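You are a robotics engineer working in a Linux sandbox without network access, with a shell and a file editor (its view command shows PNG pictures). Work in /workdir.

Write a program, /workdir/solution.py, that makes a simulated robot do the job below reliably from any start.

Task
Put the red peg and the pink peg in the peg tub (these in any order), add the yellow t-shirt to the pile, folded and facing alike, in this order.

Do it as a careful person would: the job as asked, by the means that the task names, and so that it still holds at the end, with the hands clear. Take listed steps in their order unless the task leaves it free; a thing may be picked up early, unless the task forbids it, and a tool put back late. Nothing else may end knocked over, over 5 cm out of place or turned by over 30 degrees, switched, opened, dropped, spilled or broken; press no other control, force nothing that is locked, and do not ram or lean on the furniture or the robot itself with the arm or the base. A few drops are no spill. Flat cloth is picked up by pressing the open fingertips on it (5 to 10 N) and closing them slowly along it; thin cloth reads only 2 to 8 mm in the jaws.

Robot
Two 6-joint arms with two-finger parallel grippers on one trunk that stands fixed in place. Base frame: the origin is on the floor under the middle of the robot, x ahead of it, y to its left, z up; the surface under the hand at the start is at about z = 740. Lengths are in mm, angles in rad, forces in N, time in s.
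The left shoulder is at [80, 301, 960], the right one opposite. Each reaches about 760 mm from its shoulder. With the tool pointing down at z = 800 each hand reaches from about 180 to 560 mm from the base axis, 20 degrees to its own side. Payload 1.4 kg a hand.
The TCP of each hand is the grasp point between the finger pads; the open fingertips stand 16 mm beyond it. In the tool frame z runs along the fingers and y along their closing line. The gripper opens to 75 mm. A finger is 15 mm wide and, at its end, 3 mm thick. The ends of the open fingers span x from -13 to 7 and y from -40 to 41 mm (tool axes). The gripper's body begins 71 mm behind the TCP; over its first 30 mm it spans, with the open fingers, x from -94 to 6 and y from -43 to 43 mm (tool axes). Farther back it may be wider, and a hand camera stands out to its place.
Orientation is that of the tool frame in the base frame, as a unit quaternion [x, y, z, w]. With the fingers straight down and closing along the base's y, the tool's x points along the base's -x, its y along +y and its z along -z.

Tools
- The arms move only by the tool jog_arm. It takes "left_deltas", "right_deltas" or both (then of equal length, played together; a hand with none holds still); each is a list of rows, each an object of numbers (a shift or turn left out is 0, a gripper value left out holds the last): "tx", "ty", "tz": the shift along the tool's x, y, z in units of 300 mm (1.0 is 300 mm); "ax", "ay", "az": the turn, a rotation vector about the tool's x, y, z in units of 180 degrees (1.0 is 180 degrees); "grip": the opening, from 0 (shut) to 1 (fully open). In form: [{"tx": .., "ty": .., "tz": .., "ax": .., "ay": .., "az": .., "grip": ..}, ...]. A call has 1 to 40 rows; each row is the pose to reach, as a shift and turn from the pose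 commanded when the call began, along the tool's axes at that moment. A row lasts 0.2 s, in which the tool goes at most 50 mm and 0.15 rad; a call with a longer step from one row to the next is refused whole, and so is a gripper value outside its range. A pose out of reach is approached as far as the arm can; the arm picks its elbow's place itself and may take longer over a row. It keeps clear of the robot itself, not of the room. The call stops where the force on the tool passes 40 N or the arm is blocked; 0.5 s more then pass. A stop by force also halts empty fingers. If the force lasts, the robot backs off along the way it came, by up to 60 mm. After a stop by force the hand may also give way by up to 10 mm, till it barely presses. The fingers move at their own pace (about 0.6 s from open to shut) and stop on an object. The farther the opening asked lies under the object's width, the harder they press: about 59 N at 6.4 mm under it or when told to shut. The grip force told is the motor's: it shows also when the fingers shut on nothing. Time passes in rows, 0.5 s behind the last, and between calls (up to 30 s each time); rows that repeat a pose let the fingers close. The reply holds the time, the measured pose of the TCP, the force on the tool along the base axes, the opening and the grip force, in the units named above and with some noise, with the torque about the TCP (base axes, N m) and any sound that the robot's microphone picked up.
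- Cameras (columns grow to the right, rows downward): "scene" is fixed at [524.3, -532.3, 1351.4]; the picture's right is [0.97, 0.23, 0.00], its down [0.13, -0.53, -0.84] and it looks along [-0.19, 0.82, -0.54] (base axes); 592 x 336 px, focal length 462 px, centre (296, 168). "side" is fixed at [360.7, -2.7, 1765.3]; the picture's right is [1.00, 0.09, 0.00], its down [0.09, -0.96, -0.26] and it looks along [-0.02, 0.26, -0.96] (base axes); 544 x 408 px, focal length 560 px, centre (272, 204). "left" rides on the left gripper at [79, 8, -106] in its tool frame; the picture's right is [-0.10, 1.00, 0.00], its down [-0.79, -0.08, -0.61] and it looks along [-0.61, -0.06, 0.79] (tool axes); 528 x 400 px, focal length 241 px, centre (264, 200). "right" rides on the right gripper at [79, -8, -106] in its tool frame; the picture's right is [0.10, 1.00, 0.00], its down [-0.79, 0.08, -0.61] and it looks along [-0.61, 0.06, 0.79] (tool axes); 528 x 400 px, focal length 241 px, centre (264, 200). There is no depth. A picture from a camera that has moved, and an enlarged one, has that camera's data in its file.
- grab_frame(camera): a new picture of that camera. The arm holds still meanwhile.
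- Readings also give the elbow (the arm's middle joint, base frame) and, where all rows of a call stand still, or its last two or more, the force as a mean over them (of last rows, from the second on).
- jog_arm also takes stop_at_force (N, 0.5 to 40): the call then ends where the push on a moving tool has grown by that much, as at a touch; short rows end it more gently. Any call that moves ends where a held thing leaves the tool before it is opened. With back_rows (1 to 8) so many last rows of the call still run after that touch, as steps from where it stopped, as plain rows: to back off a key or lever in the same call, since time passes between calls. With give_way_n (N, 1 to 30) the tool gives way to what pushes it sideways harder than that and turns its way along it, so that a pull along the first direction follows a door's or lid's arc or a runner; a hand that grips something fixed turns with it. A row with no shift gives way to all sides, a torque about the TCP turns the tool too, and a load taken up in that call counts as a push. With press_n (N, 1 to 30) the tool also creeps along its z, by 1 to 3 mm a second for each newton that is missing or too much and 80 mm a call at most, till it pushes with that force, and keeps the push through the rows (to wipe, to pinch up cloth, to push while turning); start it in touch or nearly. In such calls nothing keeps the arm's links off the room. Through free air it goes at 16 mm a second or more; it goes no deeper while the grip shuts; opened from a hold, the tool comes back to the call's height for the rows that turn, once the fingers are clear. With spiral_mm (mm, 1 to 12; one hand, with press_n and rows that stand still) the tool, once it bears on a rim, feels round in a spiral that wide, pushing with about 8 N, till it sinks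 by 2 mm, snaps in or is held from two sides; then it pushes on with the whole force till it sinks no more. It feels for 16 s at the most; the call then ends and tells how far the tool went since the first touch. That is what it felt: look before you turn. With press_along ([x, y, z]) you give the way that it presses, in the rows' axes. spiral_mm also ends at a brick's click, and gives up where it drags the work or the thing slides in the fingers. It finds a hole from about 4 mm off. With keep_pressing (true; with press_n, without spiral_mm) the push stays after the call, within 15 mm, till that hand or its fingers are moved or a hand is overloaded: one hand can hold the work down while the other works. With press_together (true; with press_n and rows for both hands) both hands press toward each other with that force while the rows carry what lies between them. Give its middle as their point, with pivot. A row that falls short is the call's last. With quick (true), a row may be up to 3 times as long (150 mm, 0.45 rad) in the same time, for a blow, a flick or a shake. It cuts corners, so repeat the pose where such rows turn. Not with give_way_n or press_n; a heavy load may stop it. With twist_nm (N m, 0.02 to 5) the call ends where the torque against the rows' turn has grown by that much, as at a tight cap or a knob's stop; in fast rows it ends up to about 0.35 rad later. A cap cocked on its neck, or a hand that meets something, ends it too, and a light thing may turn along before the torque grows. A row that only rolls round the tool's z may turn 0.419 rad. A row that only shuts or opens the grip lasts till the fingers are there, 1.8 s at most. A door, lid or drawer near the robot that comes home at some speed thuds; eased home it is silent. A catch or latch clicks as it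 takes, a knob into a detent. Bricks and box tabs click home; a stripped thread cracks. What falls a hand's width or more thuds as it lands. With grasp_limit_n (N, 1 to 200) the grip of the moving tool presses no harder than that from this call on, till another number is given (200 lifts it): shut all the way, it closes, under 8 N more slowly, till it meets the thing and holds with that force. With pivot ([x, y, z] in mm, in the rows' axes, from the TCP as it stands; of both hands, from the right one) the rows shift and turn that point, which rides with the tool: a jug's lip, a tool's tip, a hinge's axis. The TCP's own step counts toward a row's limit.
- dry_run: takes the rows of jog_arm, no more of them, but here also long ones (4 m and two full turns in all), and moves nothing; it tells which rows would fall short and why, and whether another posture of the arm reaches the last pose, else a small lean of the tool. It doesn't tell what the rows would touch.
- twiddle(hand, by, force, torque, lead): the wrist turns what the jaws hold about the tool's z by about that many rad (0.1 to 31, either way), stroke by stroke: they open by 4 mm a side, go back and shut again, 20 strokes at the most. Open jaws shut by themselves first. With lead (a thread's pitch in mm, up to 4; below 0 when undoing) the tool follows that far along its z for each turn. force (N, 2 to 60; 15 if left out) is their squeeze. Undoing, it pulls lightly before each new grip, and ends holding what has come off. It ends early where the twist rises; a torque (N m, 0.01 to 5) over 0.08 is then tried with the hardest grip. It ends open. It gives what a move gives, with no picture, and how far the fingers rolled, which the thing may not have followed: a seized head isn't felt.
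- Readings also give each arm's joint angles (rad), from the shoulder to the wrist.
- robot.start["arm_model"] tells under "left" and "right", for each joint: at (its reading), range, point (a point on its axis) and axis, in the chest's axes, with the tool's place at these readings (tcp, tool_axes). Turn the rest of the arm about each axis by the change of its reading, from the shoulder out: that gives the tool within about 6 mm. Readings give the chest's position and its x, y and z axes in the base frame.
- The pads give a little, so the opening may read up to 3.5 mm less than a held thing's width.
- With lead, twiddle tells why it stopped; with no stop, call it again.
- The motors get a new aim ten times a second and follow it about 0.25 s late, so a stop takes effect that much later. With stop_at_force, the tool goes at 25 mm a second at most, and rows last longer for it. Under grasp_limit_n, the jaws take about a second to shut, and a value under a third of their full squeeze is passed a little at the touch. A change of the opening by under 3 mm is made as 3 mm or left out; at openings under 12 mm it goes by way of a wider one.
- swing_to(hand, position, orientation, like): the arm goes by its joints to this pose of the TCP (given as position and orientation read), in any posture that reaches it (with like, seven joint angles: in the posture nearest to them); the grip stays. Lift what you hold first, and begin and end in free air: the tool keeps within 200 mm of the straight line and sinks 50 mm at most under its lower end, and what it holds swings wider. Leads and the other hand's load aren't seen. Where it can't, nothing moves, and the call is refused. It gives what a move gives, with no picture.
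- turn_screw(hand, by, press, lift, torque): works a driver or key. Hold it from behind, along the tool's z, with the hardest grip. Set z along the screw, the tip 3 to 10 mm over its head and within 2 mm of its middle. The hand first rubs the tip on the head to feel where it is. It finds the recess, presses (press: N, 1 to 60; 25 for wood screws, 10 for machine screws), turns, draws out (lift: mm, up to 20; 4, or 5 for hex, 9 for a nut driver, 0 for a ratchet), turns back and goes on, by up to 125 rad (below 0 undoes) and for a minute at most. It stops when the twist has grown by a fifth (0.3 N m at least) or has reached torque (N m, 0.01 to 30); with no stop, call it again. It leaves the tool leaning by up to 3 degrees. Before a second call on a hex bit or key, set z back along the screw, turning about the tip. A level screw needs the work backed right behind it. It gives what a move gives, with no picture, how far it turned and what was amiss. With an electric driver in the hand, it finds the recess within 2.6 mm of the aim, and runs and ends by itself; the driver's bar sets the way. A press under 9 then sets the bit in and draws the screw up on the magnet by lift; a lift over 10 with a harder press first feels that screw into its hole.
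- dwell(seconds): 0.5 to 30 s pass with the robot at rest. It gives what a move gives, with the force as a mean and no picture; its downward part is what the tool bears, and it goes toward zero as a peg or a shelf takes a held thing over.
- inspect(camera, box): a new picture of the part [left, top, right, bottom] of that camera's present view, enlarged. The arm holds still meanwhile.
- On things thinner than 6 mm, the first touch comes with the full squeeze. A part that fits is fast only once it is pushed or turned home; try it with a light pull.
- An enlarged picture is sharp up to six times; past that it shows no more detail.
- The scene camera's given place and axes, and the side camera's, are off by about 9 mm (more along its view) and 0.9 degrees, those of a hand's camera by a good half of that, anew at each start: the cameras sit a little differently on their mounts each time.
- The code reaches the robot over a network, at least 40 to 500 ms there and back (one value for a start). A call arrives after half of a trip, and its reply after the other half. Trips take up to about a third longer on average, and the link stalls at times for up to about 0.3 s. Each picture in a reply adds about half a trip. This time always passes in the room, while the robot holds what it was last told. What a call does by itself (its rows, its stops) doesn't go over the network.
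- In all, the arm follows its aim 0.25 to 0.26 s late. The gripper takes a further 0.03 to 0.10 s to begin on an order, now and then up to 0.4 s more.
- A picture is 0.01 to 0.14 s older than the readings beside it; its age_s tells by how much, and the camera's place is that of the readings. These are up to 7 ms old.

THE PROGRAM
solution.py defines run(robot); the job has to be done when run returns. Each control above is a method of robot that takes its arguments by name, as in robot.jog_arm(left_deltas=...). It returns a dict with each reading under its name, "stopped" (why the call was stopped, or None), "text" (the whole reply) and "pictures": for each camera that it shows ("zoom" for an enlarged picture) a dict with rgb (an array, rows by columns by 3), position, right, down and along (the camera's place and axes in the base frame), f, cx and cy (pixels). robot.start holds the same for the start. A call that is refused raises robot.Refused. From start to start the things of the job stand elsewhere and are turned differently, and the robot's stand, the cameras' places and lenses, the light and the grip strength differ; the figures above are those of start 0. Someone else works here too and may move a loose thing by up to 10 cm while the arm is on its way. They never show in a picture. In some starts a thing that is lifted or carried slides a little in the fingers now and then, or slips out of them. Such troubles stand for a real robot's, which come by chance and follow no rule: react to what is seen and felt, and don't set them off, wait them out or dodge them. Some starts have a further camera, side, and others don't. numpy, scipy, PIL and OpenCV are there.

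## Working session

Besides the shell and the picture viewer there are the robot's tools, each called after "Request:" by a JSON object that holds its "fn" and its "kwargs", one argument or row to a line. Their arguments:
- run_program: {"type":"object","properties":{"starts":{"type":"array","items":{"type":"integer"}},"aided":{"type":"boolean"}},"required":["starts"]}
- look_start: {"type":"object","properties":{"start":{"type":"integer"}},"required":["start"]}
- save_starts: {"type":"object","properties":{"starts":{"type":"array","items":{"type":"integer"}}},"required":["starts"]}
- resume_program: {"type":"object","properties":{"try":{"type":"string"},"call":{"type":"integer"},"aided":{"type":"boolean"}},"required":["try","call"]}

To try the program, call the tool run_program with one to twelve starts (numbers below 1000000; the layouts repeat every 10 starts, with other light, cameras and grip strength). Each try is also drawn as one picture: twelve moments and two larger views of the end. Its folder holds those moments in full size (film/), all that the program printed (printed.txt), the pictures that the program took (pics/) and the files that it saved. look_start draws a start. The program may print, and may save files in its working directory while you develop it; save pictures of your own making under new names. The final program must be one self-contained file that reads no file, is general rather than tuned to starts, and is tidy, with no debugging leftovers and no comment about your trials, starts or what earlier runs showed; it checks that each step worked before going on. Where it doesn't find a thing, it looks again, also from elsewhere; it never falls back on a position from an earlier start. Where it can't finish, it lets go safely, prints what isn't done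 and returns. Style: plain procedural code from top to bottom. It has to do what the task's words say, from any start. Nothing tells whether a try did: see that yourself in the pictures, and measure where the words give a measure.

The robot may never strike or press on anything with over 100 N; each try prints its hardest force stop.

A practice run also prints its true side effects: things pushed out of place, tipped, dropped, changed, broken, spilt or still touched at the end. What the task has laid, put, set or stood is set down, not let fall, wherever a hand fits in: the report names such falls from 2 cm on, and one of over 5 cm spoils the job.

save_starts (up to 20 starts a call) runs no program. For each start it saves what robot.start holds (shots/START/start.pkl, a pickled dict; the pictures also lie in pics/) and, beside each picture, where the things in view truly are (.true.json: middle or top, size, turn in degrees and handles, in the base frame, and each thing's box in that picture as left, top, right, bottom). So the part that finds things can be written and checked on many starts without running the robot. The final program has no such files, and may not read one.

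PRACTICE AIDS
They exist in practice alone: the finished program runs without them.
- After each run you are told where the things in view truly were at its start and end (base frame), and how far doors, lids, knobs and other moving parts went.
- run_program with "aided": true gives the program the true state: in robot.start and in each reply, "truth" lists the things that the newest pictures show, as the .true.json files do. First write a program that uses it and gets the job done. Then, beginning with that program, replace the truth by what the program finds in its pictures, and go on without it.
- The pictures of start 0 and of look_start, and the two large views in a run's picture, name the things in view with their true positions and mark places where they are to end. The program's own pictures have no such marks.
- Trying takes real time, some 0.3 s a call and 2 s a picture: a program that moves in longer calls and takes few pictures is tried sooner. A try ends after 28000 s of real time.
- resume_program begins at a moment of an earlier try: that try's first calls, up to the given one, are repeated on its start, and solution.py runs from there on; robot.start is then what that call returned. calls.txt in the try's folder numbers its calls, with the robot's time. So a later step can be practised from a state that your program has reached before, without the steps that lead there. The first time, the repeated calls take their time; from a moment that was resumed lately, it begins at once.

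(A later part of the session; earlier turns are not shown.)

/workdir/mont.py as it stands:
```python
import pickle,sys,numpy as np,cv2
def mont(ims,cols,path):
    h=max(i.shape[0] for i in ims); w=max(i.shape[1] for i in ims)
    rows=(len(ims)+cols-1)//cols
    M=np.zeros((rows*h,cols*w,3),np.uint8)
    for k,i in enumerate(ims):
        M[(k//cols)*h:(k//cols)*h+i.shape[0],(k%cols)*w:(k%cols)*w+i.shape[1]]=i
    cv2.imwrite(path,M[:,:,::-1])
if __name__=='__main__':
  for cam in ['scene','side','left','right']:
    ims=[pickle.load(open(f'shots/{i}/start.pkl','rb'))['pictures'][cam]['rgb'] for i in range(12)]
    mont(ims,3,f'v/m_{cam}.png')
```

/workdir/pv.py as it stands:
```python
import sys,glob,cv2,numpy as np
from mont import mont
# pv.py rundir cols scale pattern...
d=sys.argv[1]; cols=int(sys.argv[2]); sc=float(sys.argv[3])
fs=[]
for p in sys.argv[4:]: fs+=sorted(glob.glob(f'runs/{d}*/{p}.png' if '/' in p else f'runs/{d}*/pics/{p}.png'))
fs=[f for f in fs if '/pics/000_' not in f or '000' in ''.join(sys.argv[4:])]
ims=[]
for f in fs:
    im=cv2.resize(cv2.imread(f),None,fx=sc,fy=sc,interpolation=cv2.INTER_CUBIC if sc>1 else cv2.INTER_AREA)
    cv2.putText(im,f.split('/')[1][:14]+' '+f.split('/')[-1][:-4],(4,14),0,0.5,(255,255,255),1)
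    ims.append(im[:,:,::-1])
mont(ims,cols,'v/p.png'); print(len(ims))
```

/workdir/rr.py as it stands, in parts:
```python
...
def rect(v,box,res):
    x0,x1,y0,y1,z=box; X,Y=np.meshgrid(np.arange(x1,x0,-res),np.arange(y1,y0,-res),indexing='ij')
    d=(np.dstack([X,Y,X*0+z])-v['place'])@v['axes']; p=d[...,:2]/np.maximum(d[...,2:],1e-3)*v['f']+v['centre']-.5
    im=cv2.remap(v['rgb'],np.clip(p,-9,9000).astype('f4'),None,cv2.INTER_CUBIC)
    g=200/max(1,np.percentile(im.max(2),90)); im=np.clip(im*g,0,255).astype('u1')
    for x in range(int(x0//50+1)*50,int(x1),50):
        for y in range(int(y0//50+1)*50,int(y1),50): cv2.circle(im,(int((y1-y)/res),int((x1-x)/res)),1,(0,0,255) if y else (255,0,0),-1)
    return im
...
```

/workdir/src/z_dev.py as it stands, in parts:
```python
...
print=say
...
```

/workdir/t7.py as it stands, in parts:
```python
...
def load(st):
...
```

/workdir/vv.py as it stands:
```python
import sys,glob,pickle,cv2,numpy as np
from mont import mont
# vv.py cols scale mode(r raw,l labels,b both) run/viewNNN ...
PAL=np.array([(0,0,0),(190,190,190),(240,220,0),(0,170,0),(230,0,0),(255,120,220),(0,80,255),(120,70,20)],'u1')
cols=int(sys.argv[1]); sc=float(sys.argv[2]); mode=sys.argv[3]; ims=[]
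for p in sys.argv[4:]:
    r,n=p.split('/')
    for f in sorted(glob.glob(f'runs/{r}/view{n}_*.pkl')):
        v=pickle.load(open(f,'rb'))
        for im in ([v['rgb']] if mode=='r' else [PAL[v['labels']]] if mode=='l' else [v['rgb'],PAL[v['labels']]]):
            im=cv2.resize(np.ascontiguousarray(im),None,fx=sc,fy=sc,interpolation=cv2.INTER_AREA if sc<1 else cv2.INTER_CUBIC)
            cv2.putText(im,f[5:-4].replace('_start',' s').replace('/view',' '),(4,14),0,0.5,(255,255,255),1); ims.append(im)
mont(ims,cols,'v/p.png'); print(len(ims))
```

```bash
cd /workdir && for s in 23 26; do echo == $s; awk '/^left/{p=1} p' runs/016_start$s/log.txt | cut -c1-200; done; for s in 21 29; do echo == $s; tail -n 22 runs/016_start$s/log.txt | cut -c1-220; done
```

```text
== 23
left []
  go:325 t=124.6 r=150 |l [ 303  468 1013] e[-2 -3  3] F[6 3 4] w74.9 
  view026_left
pile [365. 495.   8. 220. 184.]
   truth [[259, -67, 742], [260, 266, 742], [606, 352, 743], [606, -153, 743]] [694.0, 100.0, 742.0] 748.0
   piles [([384.0, 492.0, 771.0], -82.0, 0), ([384.0, 500.0, 750.0], -84.0, 0)]
  go:325 t=130.0 r=156 |l [347 619 832] e[-2  0  2] F[-1 -1  3] w74.9 
  main:1061 t=132.0 r=158 |l [346 619 749] e[-2  1  1] F[0 0 3] w74.9 
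  main:1063 t=134.9 r=161 |l [353 585 746] e[ 0  2 -2] F[ 6 10 -2] w74.9 
  main:1063 t=136.6 r=165 |l [358 562 748] e[1 3 0] F[ 6 10 -3] w74.9 
  main:1063 t=138.4 r=169 |l [361 537 748] e[1 3 0] F[ 6  9 -2] w74.9 
  main:1063 t=140.0 r=171 |l [364 511 748] e[0 2 0] F[ 5  7 -4] w74.9 
   truth [[259, -67, 742], [260, 266, 742], [606, 352, 743], [606, -153, 743]] [694.0, 100.0, 742.0] 748.0
   piles [([397.0, 416.0, 771.0], -82.0, 0), ([397.0, 423.0, 750.0], -85.0, 0)]
  main:1066 t=142.2 r=174 |l [362 528 849] e[1 4 1] F[ 0 -1 -4] w74.9 
  go:325 t=145.4 r=177 |l [ 303  474 1012] e[1 1 2] F[ 0  1 -4] w74.9 
  view027_left
  go:325 t=148.6 r=180 |l [ 337  384 1010] e[-2  2  0] F[-8 -1 -5] w74.9 
  view028_left
pile [379. 415.   8. 220. 184.]
   truth [[259, -67, 742], [260, 266, 742], [606, 352, 743], [606, -153, 743]] [694.0, 100.0, 742.0] 748.0
   piles [([397.0, 416.0, 771.0], -82.0, 0), ([397.0, 423.0, 750.0], -85.0, 0)]
  go:325 t=152.9 r=187 |l [391 292 829] e[-4  0 -1] F[0 2 3] w74.9 
  main:1061 t=154.9 r=189 |l [391 285 762] e[-4 -7 14] F[-4  1 14] w74.5 
  main:1063 t=157.4 r=194 |l [394 313 761] e[  4 -14  13] F[-6 -8  9] w74.9 
  main:1063 t=159.1 r=197 |l [391 340 762] e[  4 -12  14] F[-7 -7  7] w74.9 
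  main:1063 t=160.7 r=201 |l [388 365 762] e[  4 -11  14] F[-6 -7  8] w74.9 
  main:1063 t=162.3 r=204 |l [384 389 762] e[  3 -12  14] F[-5 -8  6] w74.9 
   truth [[259, -67, 742], [260, 266, 742], [606, 352, 743], [606, -153, 743]] [694.0, 100.0, 742.0] 748.0
   piles [([388.0, 509.0, 757.0], -81.0, 8), ([387.0, 515.0, 750.0], -84.0, 0)]
  main:1066 t=164.4 r=210 |l [389 387 851] e[6 1 3] F[-1  0 -5] w74.9 
  go:325 t=167.9 r=213 |l [ 325  403 1011] e[-1 -1  1] F[-1  1 -5] w74.9 
  view029_left
  go:325 t=171.1 r=217 |l [ 316  468 1010] e[0 1 0] F[-8 -6 -5] w74.9 
  view030_left
pile [371. 512.   9. 220. 185.]
   truth [[259, -67, 742], [260, 266, 742], [606, 352, 743], [606, -153, 743]] [694.0, 100.0, 742.0] 748.0
   piles [([388.0, 509.0, 771.0], -81.0, 0), ([387.0, 515.0, 750.0], -84.0, 0)]
  rest:336 t=174.8 r=222 |l [267 361 929] e[-3  1 -1] F[5 2 3] w74.9 
== 26
left []
  go:325 t=129.5 r=167 |l [ 282  510 1014] e[-2 -6  4] F[7 4 5] w74.6 
  view028_left
pile [344. 544.  -1. 220. 184.]
   truth [[210, -17, 742], [210, 316, 742], [556, 402, 743], [556, -103, 743]] [644.0, 150.0, 742.0] 747.0
   piles [([351.0, 541.0, 771.0], -90.0, 0), ([349.0, 543.0, 750.0], -93.0, 0)]
  go:325 t=134.8 r=173 |l [347 671 843] e[ 0  4 13] F[5 6 2] w74.6 
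  main:1061 t=136.8 r=174 |l [346 671 752] e[-1  3  4] F[0 1 4] w74.6 
  main:1063 t=139.9 r=177 |l [346 635 747] e[ 0  2 -1] F[ 7 12 -4] w74.6 
  main:1063 t=141.6 r=181 |l [348 612 749] e[2 5 1] F[ 7 11 -4] w74.6 
  main:1063 t=143.3 r=184 |l [348 588 749] e[3 5 1] F[ 7 10 -3] w74.6 
  main:1063 t=145.0 r=187 |l [348 563 749] e[4 5 1] F[ 5  9 -3] w74.6 
   truth [[210, -17, 742], [210, 316, 742], [556, 402, 743], [556, -103, 743]] [644.0, 150.0, 742.0] 747.0
   piles [([354.0, 465.0, 771.0], -91.0, 0), ([353.0, 467.0, 750.0], -93.0, 0)]
  main:1066 t=147.2 r=192 |l [348 575 848] e[3 2 0] F[ 1  0 -4] w74.6 
  go:325 t=150.3 r=195 |l [ 284  520 1014] e[0 1 4] F[-2  0 -5] w74.6 
  view029_left
  go:325 t=153.4 r=198 |l [ 294  424 1013] e[-1  3  3] F[6 5 5] w74.6 
  view030_left
pile [350. 464.  -1. 221. 186.]
   truth [[210, -17, 742], [210, 316, 742], [556, 402, 743], [556, -103, 743]] [644.0, 150.0, 742.0] 747.0
   piles [([354.0, 465.0, 771.0], -91.0, 0), ([353.0, 466.0, 750.0], -93.0, 0)]
  go:325 t=157.7 r=204 |l [342 341 832] e[-5  1  2] F[-1  1  4] w74.6 
  main:1061 t=159.7 r=207 |l [348 335 762] e[ 0 -6 14] F[-2  1 11] w74.2 
  main:1063 t=162.2 r=212 |l [350 363 761] e[  1 -13  13] F[-5 -8  7] w74.4 
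  main:1063 t=163.9 r=216 |l [349 388 761] e[  1 -13  13] F[-6 -9  6] w74.6 
  main:1063 t=165.5 r=220 |l [349 412 761] e[  0 -14  13] F[-5 -9  7] w74.4 
  main:1063 t=167.2 r=223 |l [350 437 762] e[  0 -14  14] F[-5 -9  5] w74.6 
   truth [[210, -17, 742], [210, 316, 742], [556, 402, 743], [556, -103, 743]] [644.0, 150.0, 742.0] 747.0
   piles [([356.0, 559.0, 759.0], -90.0, 7), ([353.0, 535.0, 750.0], -93.0, 0)]
  main:1066 t=169.4 r=228 |l [356 433 851] e[ 7 -2  3] F[-1  1 -5] w74.6 
  go:325 t=172.8 r=232 |l [ 286  442 1013] e[ 0 -2  3] F[-1  0 -4] w74.6 
  view031_left
  go:325 t=176.1 r=235 |l [ 286  503 1011] e[-1 -1  1] F[-6 -7 -5] w74.6 
  view032_left
pile [350. 560.  -1. 221. 187.]
   truth [[210, -17, 742], [210, 316, 742], [556, 402, 743], [556, -103, 743]] [644.0, 150.0, 742.0] 747.0
   piles [([356.0, 559.0, 771.0], -90.0, 0), ([353.0, 535.0, 750.0], -93.0, 0)]
  rest:336 t=180.0 r=241 |l [270 356 931] e[ 0 -3  1] F[8 4 3] w74.6 
== 21
left []
  go:325 t=124.8 r=158 |l [ 298  511 1011] e[-1 -3  1] F[7 3 4] w74.9 
  view028_left
pile [372. 548. -12. 219. 186.]
   truth [[209, -67, 742], [210, 266, 742], [556, 352, 743], [556, -153, 743]] [644.0, 100.0, 742.0] 748.0
   piles [([378.0, 548.0, 771.0], -101.0, 0), ([376.0, 548.0, 750.0], -104.0, 0)]
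Traceback (most recent call last):
  File "solution.py", line 1036, in run
    try: main()
         ~~~~^^
  File "solution.py", line 1060, in main
    go('left',at(p,830),R,75.0)
    ~~^^^^^^^^^^^^^^^^^^^^^^^^^
  File "solution.py", line 325, in go
    if not move({hand: path}):
           ~~~~^^^^^^^^^^^^^^
  File "solution.py", line 277, in move
    rows = plan(paths, step)
  File "solution.py", line 245, in plan
    raise Failed(f"the {hand} hand cannot reach {np.round(aim[0])}")
<run_path>.Failed: the left hand cannot reach [378. 638. 882.]

== 29
  view026_left
  go:325 t=94.3 r=114 |l [506 -32 897] e[ 0  1 -3] F[-14   8  -3] w75.0 
  view027_left
  go:325 t=99.6 r=121 |l [511 602 898] e[-1  3 -2] F[-16  -9  -4] w75.0 
  view028_left
Traceback (most recent call last):
  File "solution.py", line 1036, in run
    try: main()
         ~~~~^^
  File "solution.py", line 1054, in main
    say('left',put_pegs_in_tub(pile))
               ~~~~~~~~~~~~~~~^^^^^^
  File "solution.py", line 778, in put_pegs_in_tub
    peg, held = pick_peg(name, colour, peg, release_pose(tub, across)[2], pile)
                ~~~~~~~~^^^^^^^^^^^^^^^^^^^^^^^^^^^^^^^^^^^^^^^^^^^^^^^^^^^^^^^
  File "solution.py", line 710, in pick_peg
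    view, peg = search(name, lambda view, near: see_peg(view, colour, near), near, 0, TABLE, 900)
                ~~~~~~^^^^^^^^^^^^^^^^^^^^^^^^^^^^^^^^^^^^^^^^^^^^^^^^^^^^^^^^^^^^^^^^^^^^^^^^^^^
  File "solution.py", line 668, in search
    raise Failed(f"the {name} was not found")
<run_path>.Failed: the red peg was not found
```

```bash
cd /workdir && python3 - <<'E'
import pickle,glob,numpy as np,cv2
from rr import rect
from mont import mont
ims=[]
for s in (36,38,31,30):
    for n in ('012_right','011_right'):
        v=pickle.load(open(f'runs/015_start{s}/view{n}.pkl','rb')) if glob.glob(f'runs/015_start{s}/view{n}.pkl') else None
        if v: im=rect(v,(170,760,-380,20,745),1.5); cv2.putText(im,f'{s} {n}',(4,14),0,.5,(255,255,255)); ims.append(im)
mont(ims,4,'v/q.png')
E
grep -n -B12 -A6 "100" runs/015_start32/log.txt | grep -A14 -B6 -i "stop\|force" | cut -c1-250 | head -40; grep -n "view0\|go:" runs/016_start29/log.txt | sed -n 25,50p | cut -c1-120; python3 vv.py 4 0.7 b 016_start29/01[6-9]
```

```text
32-  view015_left
33-pile [380. 460.   4. 219. 182.]
34-  rest:336 t=54.0 r=70 |l [268 358 929] e[-2 -2 -1] F[7 2 1] w75.1 
35-  fold_side:872 t=57.1 r=73 |r [ 578 -192  827] e[2 1 0] F[-16  -4  -2] w36.0 |l [ 248 -109  825] e[-7 -6 -2] F[-3  9  0] w40.0 
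36-  press_down:792 t=58.7 r=75 |r [ 572 -193  757] e[-4  0 -1] F[0 0 3] w36.0 |l [ 248 -105  758] e[-7 -2  0] F[0 0 3] w40.0 
37-  settle:313 t=59.4 r=76 |r [ 577 -193  759] e[1 0 1] F[-3  0  0] w36.0 |l [ 255 -106  760] e[ 0 -3  2] F[ 2 -6 -1] w40.0 
38:  press_down:794 t=60.8 r=91 |r [ 574 -194  741] e[-2 -1  0] F[ 0  0 -1] w36.0 |l [ 256 -106  747] e[ 1 -3  6] F[-1  1  2] w40.0 stopped in row 4 (left hand): the force on the tool passed its limit at 100 N (the readings are from after the stop); 
39-  pinch:812 t=62.9 r=117 |r [ 566 -184  737] e[-5 -8 -4] F[-13  -5   4] w1.1 |l [269 -98 746] e[-5 -1 -1] F[-5  5  5] w2.0 
40-holds {'right': array([ 330.84762512, -227.95807751]), 'left': array([  33.69475444, -148.09012194])} [2.0, 1.1]
41-clear True
42-  fold_side:891 t=70.0 r=221 |l [278 -43 760] e[-1  3 -2] F[ 0 -2  4] w2.0 |r [575  30 755] e[-1 -4 -1] F[ 1 -1  4] w0.9 
43-laid [2.0, 0.9]
44-  fold_side:902 t=72.8 r=258 |r [566 -33 838] e[ 5 -7 -2] F[ 1  0 -4] w23.9 |l [282  32 847] e[ 3 -2  7] F[ 4 -5  0] w23.9 
45-  rest:336 t=76.3 r=262 |l [269 362 933] e[-1  2  3] F[-7 -2 -3] w23.9 |r [ 267 -359  935] e[-3  1  5] F[7 0 2] w23.9 
46:  go:325 t=79.9 r=266 |l [ 432  201 1000] e[ 2 -1  0] F[-9  4 -5] w74.9 
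47-  view016_left
48-  go:325 t=82.7 r=270 |l [424  68 999] e[ 0 -4 -1] F[-8  6 -4] w74.9 
49-  view017_left
50-   truth [[283, -36, 761], [257, 169, 743], [602, 267, 742], [595, 12, 764]] [693.0, 16.0, 742.0] 774.0
51:goal [245   0   0] frame [242.7   2.1   2. ] 0.9978448275862069 fold [ -92. -100. -106. -108. -110. -110. -112. -112. -116. -118. -110.]
52-  rest:336 t=87.7 r=276 |l [272 362 932] e[2 2 2] F[8 1 2] w74.9 
30:  go:325 t=54.3 r=63 |l [ 306  473 1011] e[2 2 1] F[-6 -6 -5] w75.0 
31:  view015_left
32:  go:325 t=57.3 r=68 |l [ 318  387 1010] e[0 1 0] F[8 5 6] w75.0 
33:  view016_left
35:  go:325 t=61.0 r=73 |l [545 416 936] e[ 0  0 -4] F[-13  -4  -5] w75.0 
36:  view017_left
37:  go:325 t=64.3 r=77 |l [578 481 939] e[-2  0 -1] F[14  6  2] w75.0 
38:  view018_left
39:  go:325 t=70.0 r=84 |l [352 308 900] e[-1 -2  0] F[9 2 1] w75.0 
40:  view019_left
41:  view020_scene
42:  go:325 t=73.5 r=88 |l [351 308 901] e[-3  1  1] F[9 0 1] w75.0 
43:  view021_left
44:  go:325 t=77.6 r=93 |l [555 444 899] e[ 0  0 -1] F[-17  -6  -5] w75.0 
45:  view022_left
46:  go:325 t=80.6 r=97 |l [371 502 898] e[-2  2 -2] F[10  7  0] w75.0 
47:  view023_left
48:  go:325 t=83.8 r=101 |l [333 286 900] e[0 0 0] F[8 1 2] w75.0 
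49:  view024_left
50:  go:325 t=87.9 r=106 |l [512 227 899] e[ 2 -1 -1] F[-14   4  -5] w75.0 
51:  view025_left
52:  go:325 t=91.1 r=110 |l [372  61 898] e[-1  1 -2] F[ 9 -7  1] w75.0 
53:  view026_left
54:  go:325 t=94.3 r=114 |l [506 -32 897] e[ 0  1 -3] F[-14   8  -3] w75.0 
55:  view027_left
56:  go:325 t=99.6 r=121 |l [511 602 898] e[-1  3 -2] F[-16  -9  -4] w75.0 
8
```

View /workdir/v/q.png

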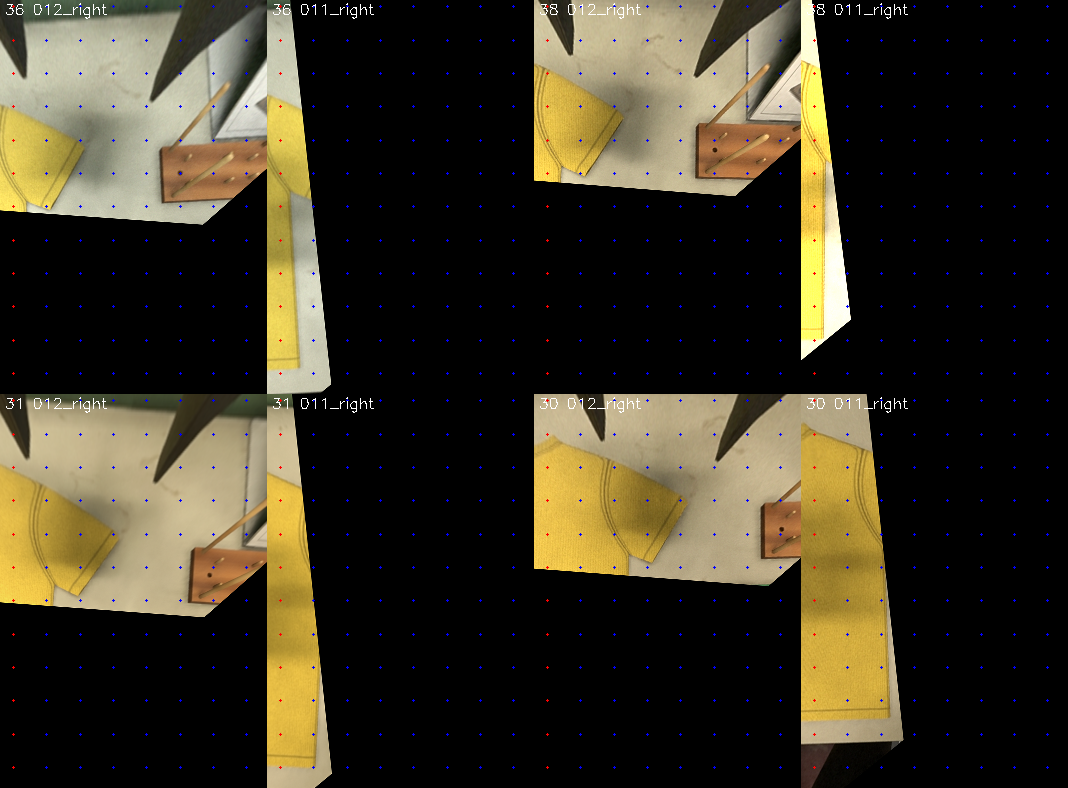

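View /workdir/v/p.png

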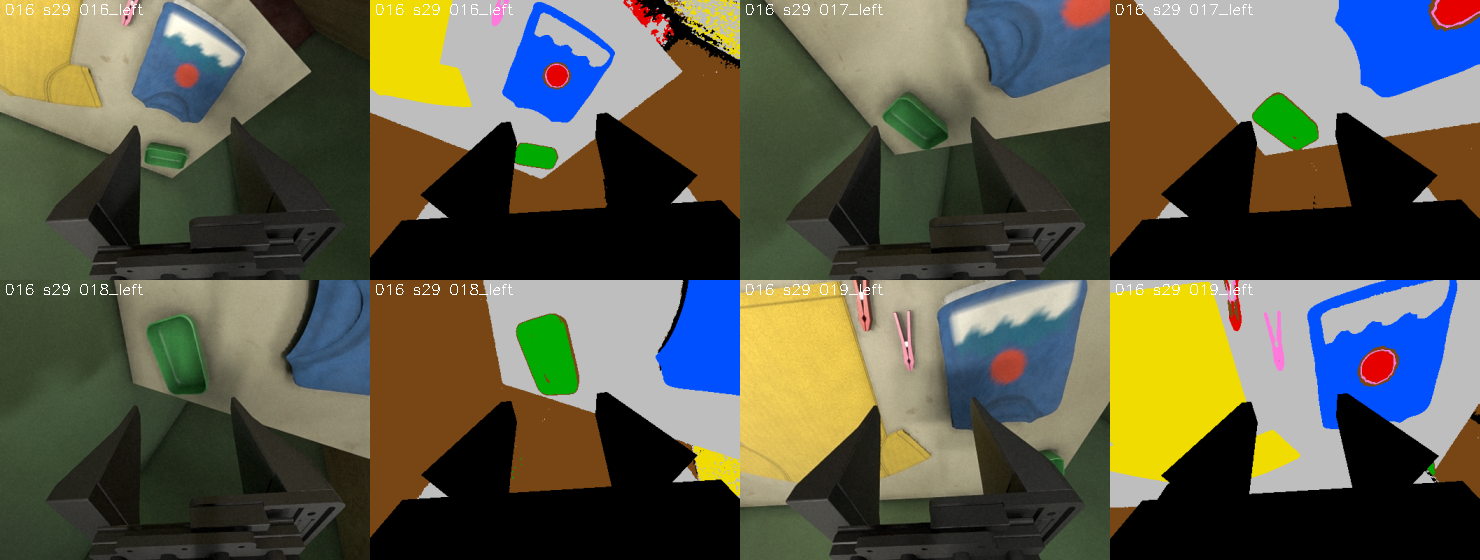

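```bash
cd /workdir && python3 - <<'E'
import json,glob,pickle,numpy as np
for i in (6,8,1,0):
    got={}
    for j in (i,i+10):
      for f in sorted(glob.glob(f'shots/{j}/pics/*true.json')):
        d=json.load(open(f)); d=d if isinstance(d,list) else d.get('things',d)
        for t in d: got.setdefault((t['name'],tuple(t.get('centre',[]))),t)
    print(i,[(n[0],t['centre'],t.get('size'),t.get('yaw')) for n,t in got.items() if not any(k in n[0] for k in('folded','tub','peg','yellow t'))])
E
grep -h "meet" runs/015*/log.txt | cut -c1-260 | head -12; grep -h "fold_side:872\|press_down:794" runs/015_start3[0-8]/log.txt | grep -o "|l \[ *2[0-9][0-9] *-[0-9]* *7[0-9]*\] e\[[^]]*\] F\[[^]]*\]" ; grep -h "^calibration" runs/015_start3*/log.txt | cut -c1-200; python3 pv.py 015_start32 3 1 film/0[3-5]*; ls runs/015_start32/film
```

```text
6 [('side panel', [287.0, -245.0, 768.0], [150.0, 14.0, 57.0], -90.0), ('side panel', [235.0, -245.0, 768.0], [150.0, 14.0, 57.0], -90.0), ('green roof', [375.0, -241.0, 750.0], [184.0, 86.0, 21.0], -90.0)]
8 [('side panel', [285.0, -245.0, 768.0], [150.0, 14.0, 57.0], -90.0), ('side panel', [337.0, -245.0, 768.0], [150.0, 14.0, 57.0], -90.0), ('green roof', [425.0, -241.0, 750.0], [184.0, 86.0, 21.0], -90.0)]
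1 [('side panel', [287.0, -295.0, 768.0], [150.0, 14.0, 57.0], -90.0), ('side panel', [235.0, -295.0, 768.0], [150.0, 14.0, 57.0], -90.0), ('green roof', [375.0, -291.0, 750.0], [184.0, 86.0, 21.0], -90.0)]
0 [('side panel', [285.0, -345.0, 768.0], [150.0, 14.0, 57.0], -90.0), ('side panel', [337.0, -345.0, 768.0], [150.0, 14.0, 57.0], -90.0), ('green roof', [425.0, -341.0, 750.0], [184.0, 86.0, 21.0], -90.0)]
    > left hand out of reach, approached as far as the arm can: row 2 (row 2: the arm would meet the robot's body; short by 19.0 mm and 0.0 rad)
    > left hand out of reach, approached as far as the arm can: row 1 (row 1: the arm would meet the robot's body; short by 18.0 mm and 0.017 rad)
    > left hand out of reach, approached as far as the arm can: row 1 (row 1: the arm would meet the robot's body; short by 22.0 mm and 0.087 rad)
    > left hand out of reach, approached as far as the arm can: row 3 (row 3: the arm would meet the other arm; short by 4.0 mm and 0.052 rad)
    > left hand out of reach, approached as far as the arm can: row 5 (row 5: the arm would meet the robot's body; short by 11.0 mm and 0.0 rad)
    > left hand out of reach, approached as far as the arm can: row 1 (row 1: the arm would meet the robot's body; short by 15.0 mm and 0.017 rad)
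|l [ 262 -105  743] e[ 0 -1  2] F[-1  0 12]
|l [ 256 -106  747] e[ 1 -3  6] F[-1  1  2]
|l [256 -53 743] e[-1  1  2] F[-1 -1 12]
|l [272 -55 746] e[-1 -3  5] F[-2 -1 14]
|l [263 -52 744] e[ 1 -1  3] F[-1  0 14]
|l [215  -3 768] e[-1  0 27] F[1 0 4]
|l [255 -59 744] e[ 0 -1  3] F[-2  1 14]
|l [267  -8 743] e[ 2 -1  2] F[-1  1 15]
calibration [0.8 1.  1.2 1.2 0.9 0.4 1.6 1.  1.4 1.4 1.9 0.4] [251.   49.8  -1.2] [ 1.2 -0.7  0.8 -1.3  0.4 -2.4] [-1.2 -0.1  0.   1.8 -1.1  1.5]
calibration [0.9 0.9 1.2 1.4 1.  0.7 1.2 1.  1.2 1.2 1.8 0.3] [200.7 102.9  -0.7] [ 0.6 -1.   0.6 -0.1  0.2 -2.8] [-0.2 -0.1  0.2  0.8 -0.9 -2.6]
calibration [0.9 0.9 1.3 1.3 1.  0.5 1.5 1.  1.4 1.3 2.8 0.6] [239.7  51.2   0.2] [ 0.1 -0.9  1.   2.9  0.3  1.1] [ 0.1 -0.5  1.2  1.2 -0.9 -0.6]
calibration [1.  1.3 0.9 1.1 1.  0.5 1.8 0.9 1.3 1.4 1.8 0.6] [243.4 100.3   0.1] [-0.  -0.3 -0.   3.  -0.  -0.7] [ 0.7  0.   0.1  1.6  0.1 -4.5]
calibration [1.4 1.1 1.3 1.  1.1 0.5 0.8 0.9 1.  1.3 1.  0.5] [259.6 103.8   1.2] [-1.2 -0.9  0.8 -1.  -0.4 -0.3] [ 0.7 -0.2 -0.1 -3.5 -0.9  3.7]
calibration [1.  1.  1.2 1.2 1.3 1.3 1.1 1.1 0.9 1.6 1.2 0.3] [248.  102.8   0.2] [-0.2 -0.9  0.9  0.6  0.2  1.5] [ 0.2 -0.5  0.7  0.2 -1.3  0.4]
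calibration [0.8 1.  1.  1.  1.  0.2 1.  0.9 1.4 1.  1.1 0.5] [200.8 153.2  -0.4] [ 0.9 -0.7  0.2  0.8  1.6 -1.3] [-0.2 -0.2  0.   1.  -0.5  3. ]
calibration [0.9 1.2 1.4 1.  1.3 0.7 0.8 1.  1.3 1.  1.3 0.2] [247.   98.6  -0.7] [ 0.6 -0.5  0.5  0.6 -0.5 -2.1] [-0.4 -0.2  0.4  2.9  0.4  1.3]
calibration [0.9 0.9 1.1 1.3 1.  0.3 1.3 1.  1.2 1.1 1.8 0.6] [253.4 147.2  -0.8] [ 0.7 -0.9  0.6 -0.6 -0.1  2.1] [-0.1 -0.2  0.1  0.7  1.  -0.4]
3
00_0s.png
01_21s.png
02_33s.png
03_51s.png
04_63s.png
05_83s.png
06_94s.png
07_118s.png
08_132s.png
09_160s.png
10_170s.png
11_183s.png
```

```bash
cd /workdir && python3 - <<'E'
import cv2,glob,numpy as np
from mont import mont
fs=sorted(glob.glob('runs/015_start34/film/*'))
print(fs)
ims=[cv2.resize(cv2.imread(f)[:,:,::-1],None,fx=1.4,fy=1.4,interpolation=cv2.INTER_CUBIC) for f in (fs[4],fs[6],fs[8],fs[2])]
mont(ims,2,'v/p.png')
E
```

```text
['runs/015_start34/film/00_0s.png', 'runs/015_start34/film/01_22s.png', 'runs/015_start34/film/02_34s.png', 'runs/015_start34/film/03_51s.png', 'runs/015_start34/film/04_75s.png', 'runs/015_start34/film/05_88s.png', 'runs/015_start34/film/06_104s.png', 'runs/015_start34/film/07_117s.png', 'runs/015_start34/film/08_140s.png', 'runs/015_start34/film/09_168s.png', 'runs/015_start34/film/10_175s.png', 'runs/015_start34/film/11_190s.png']
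```

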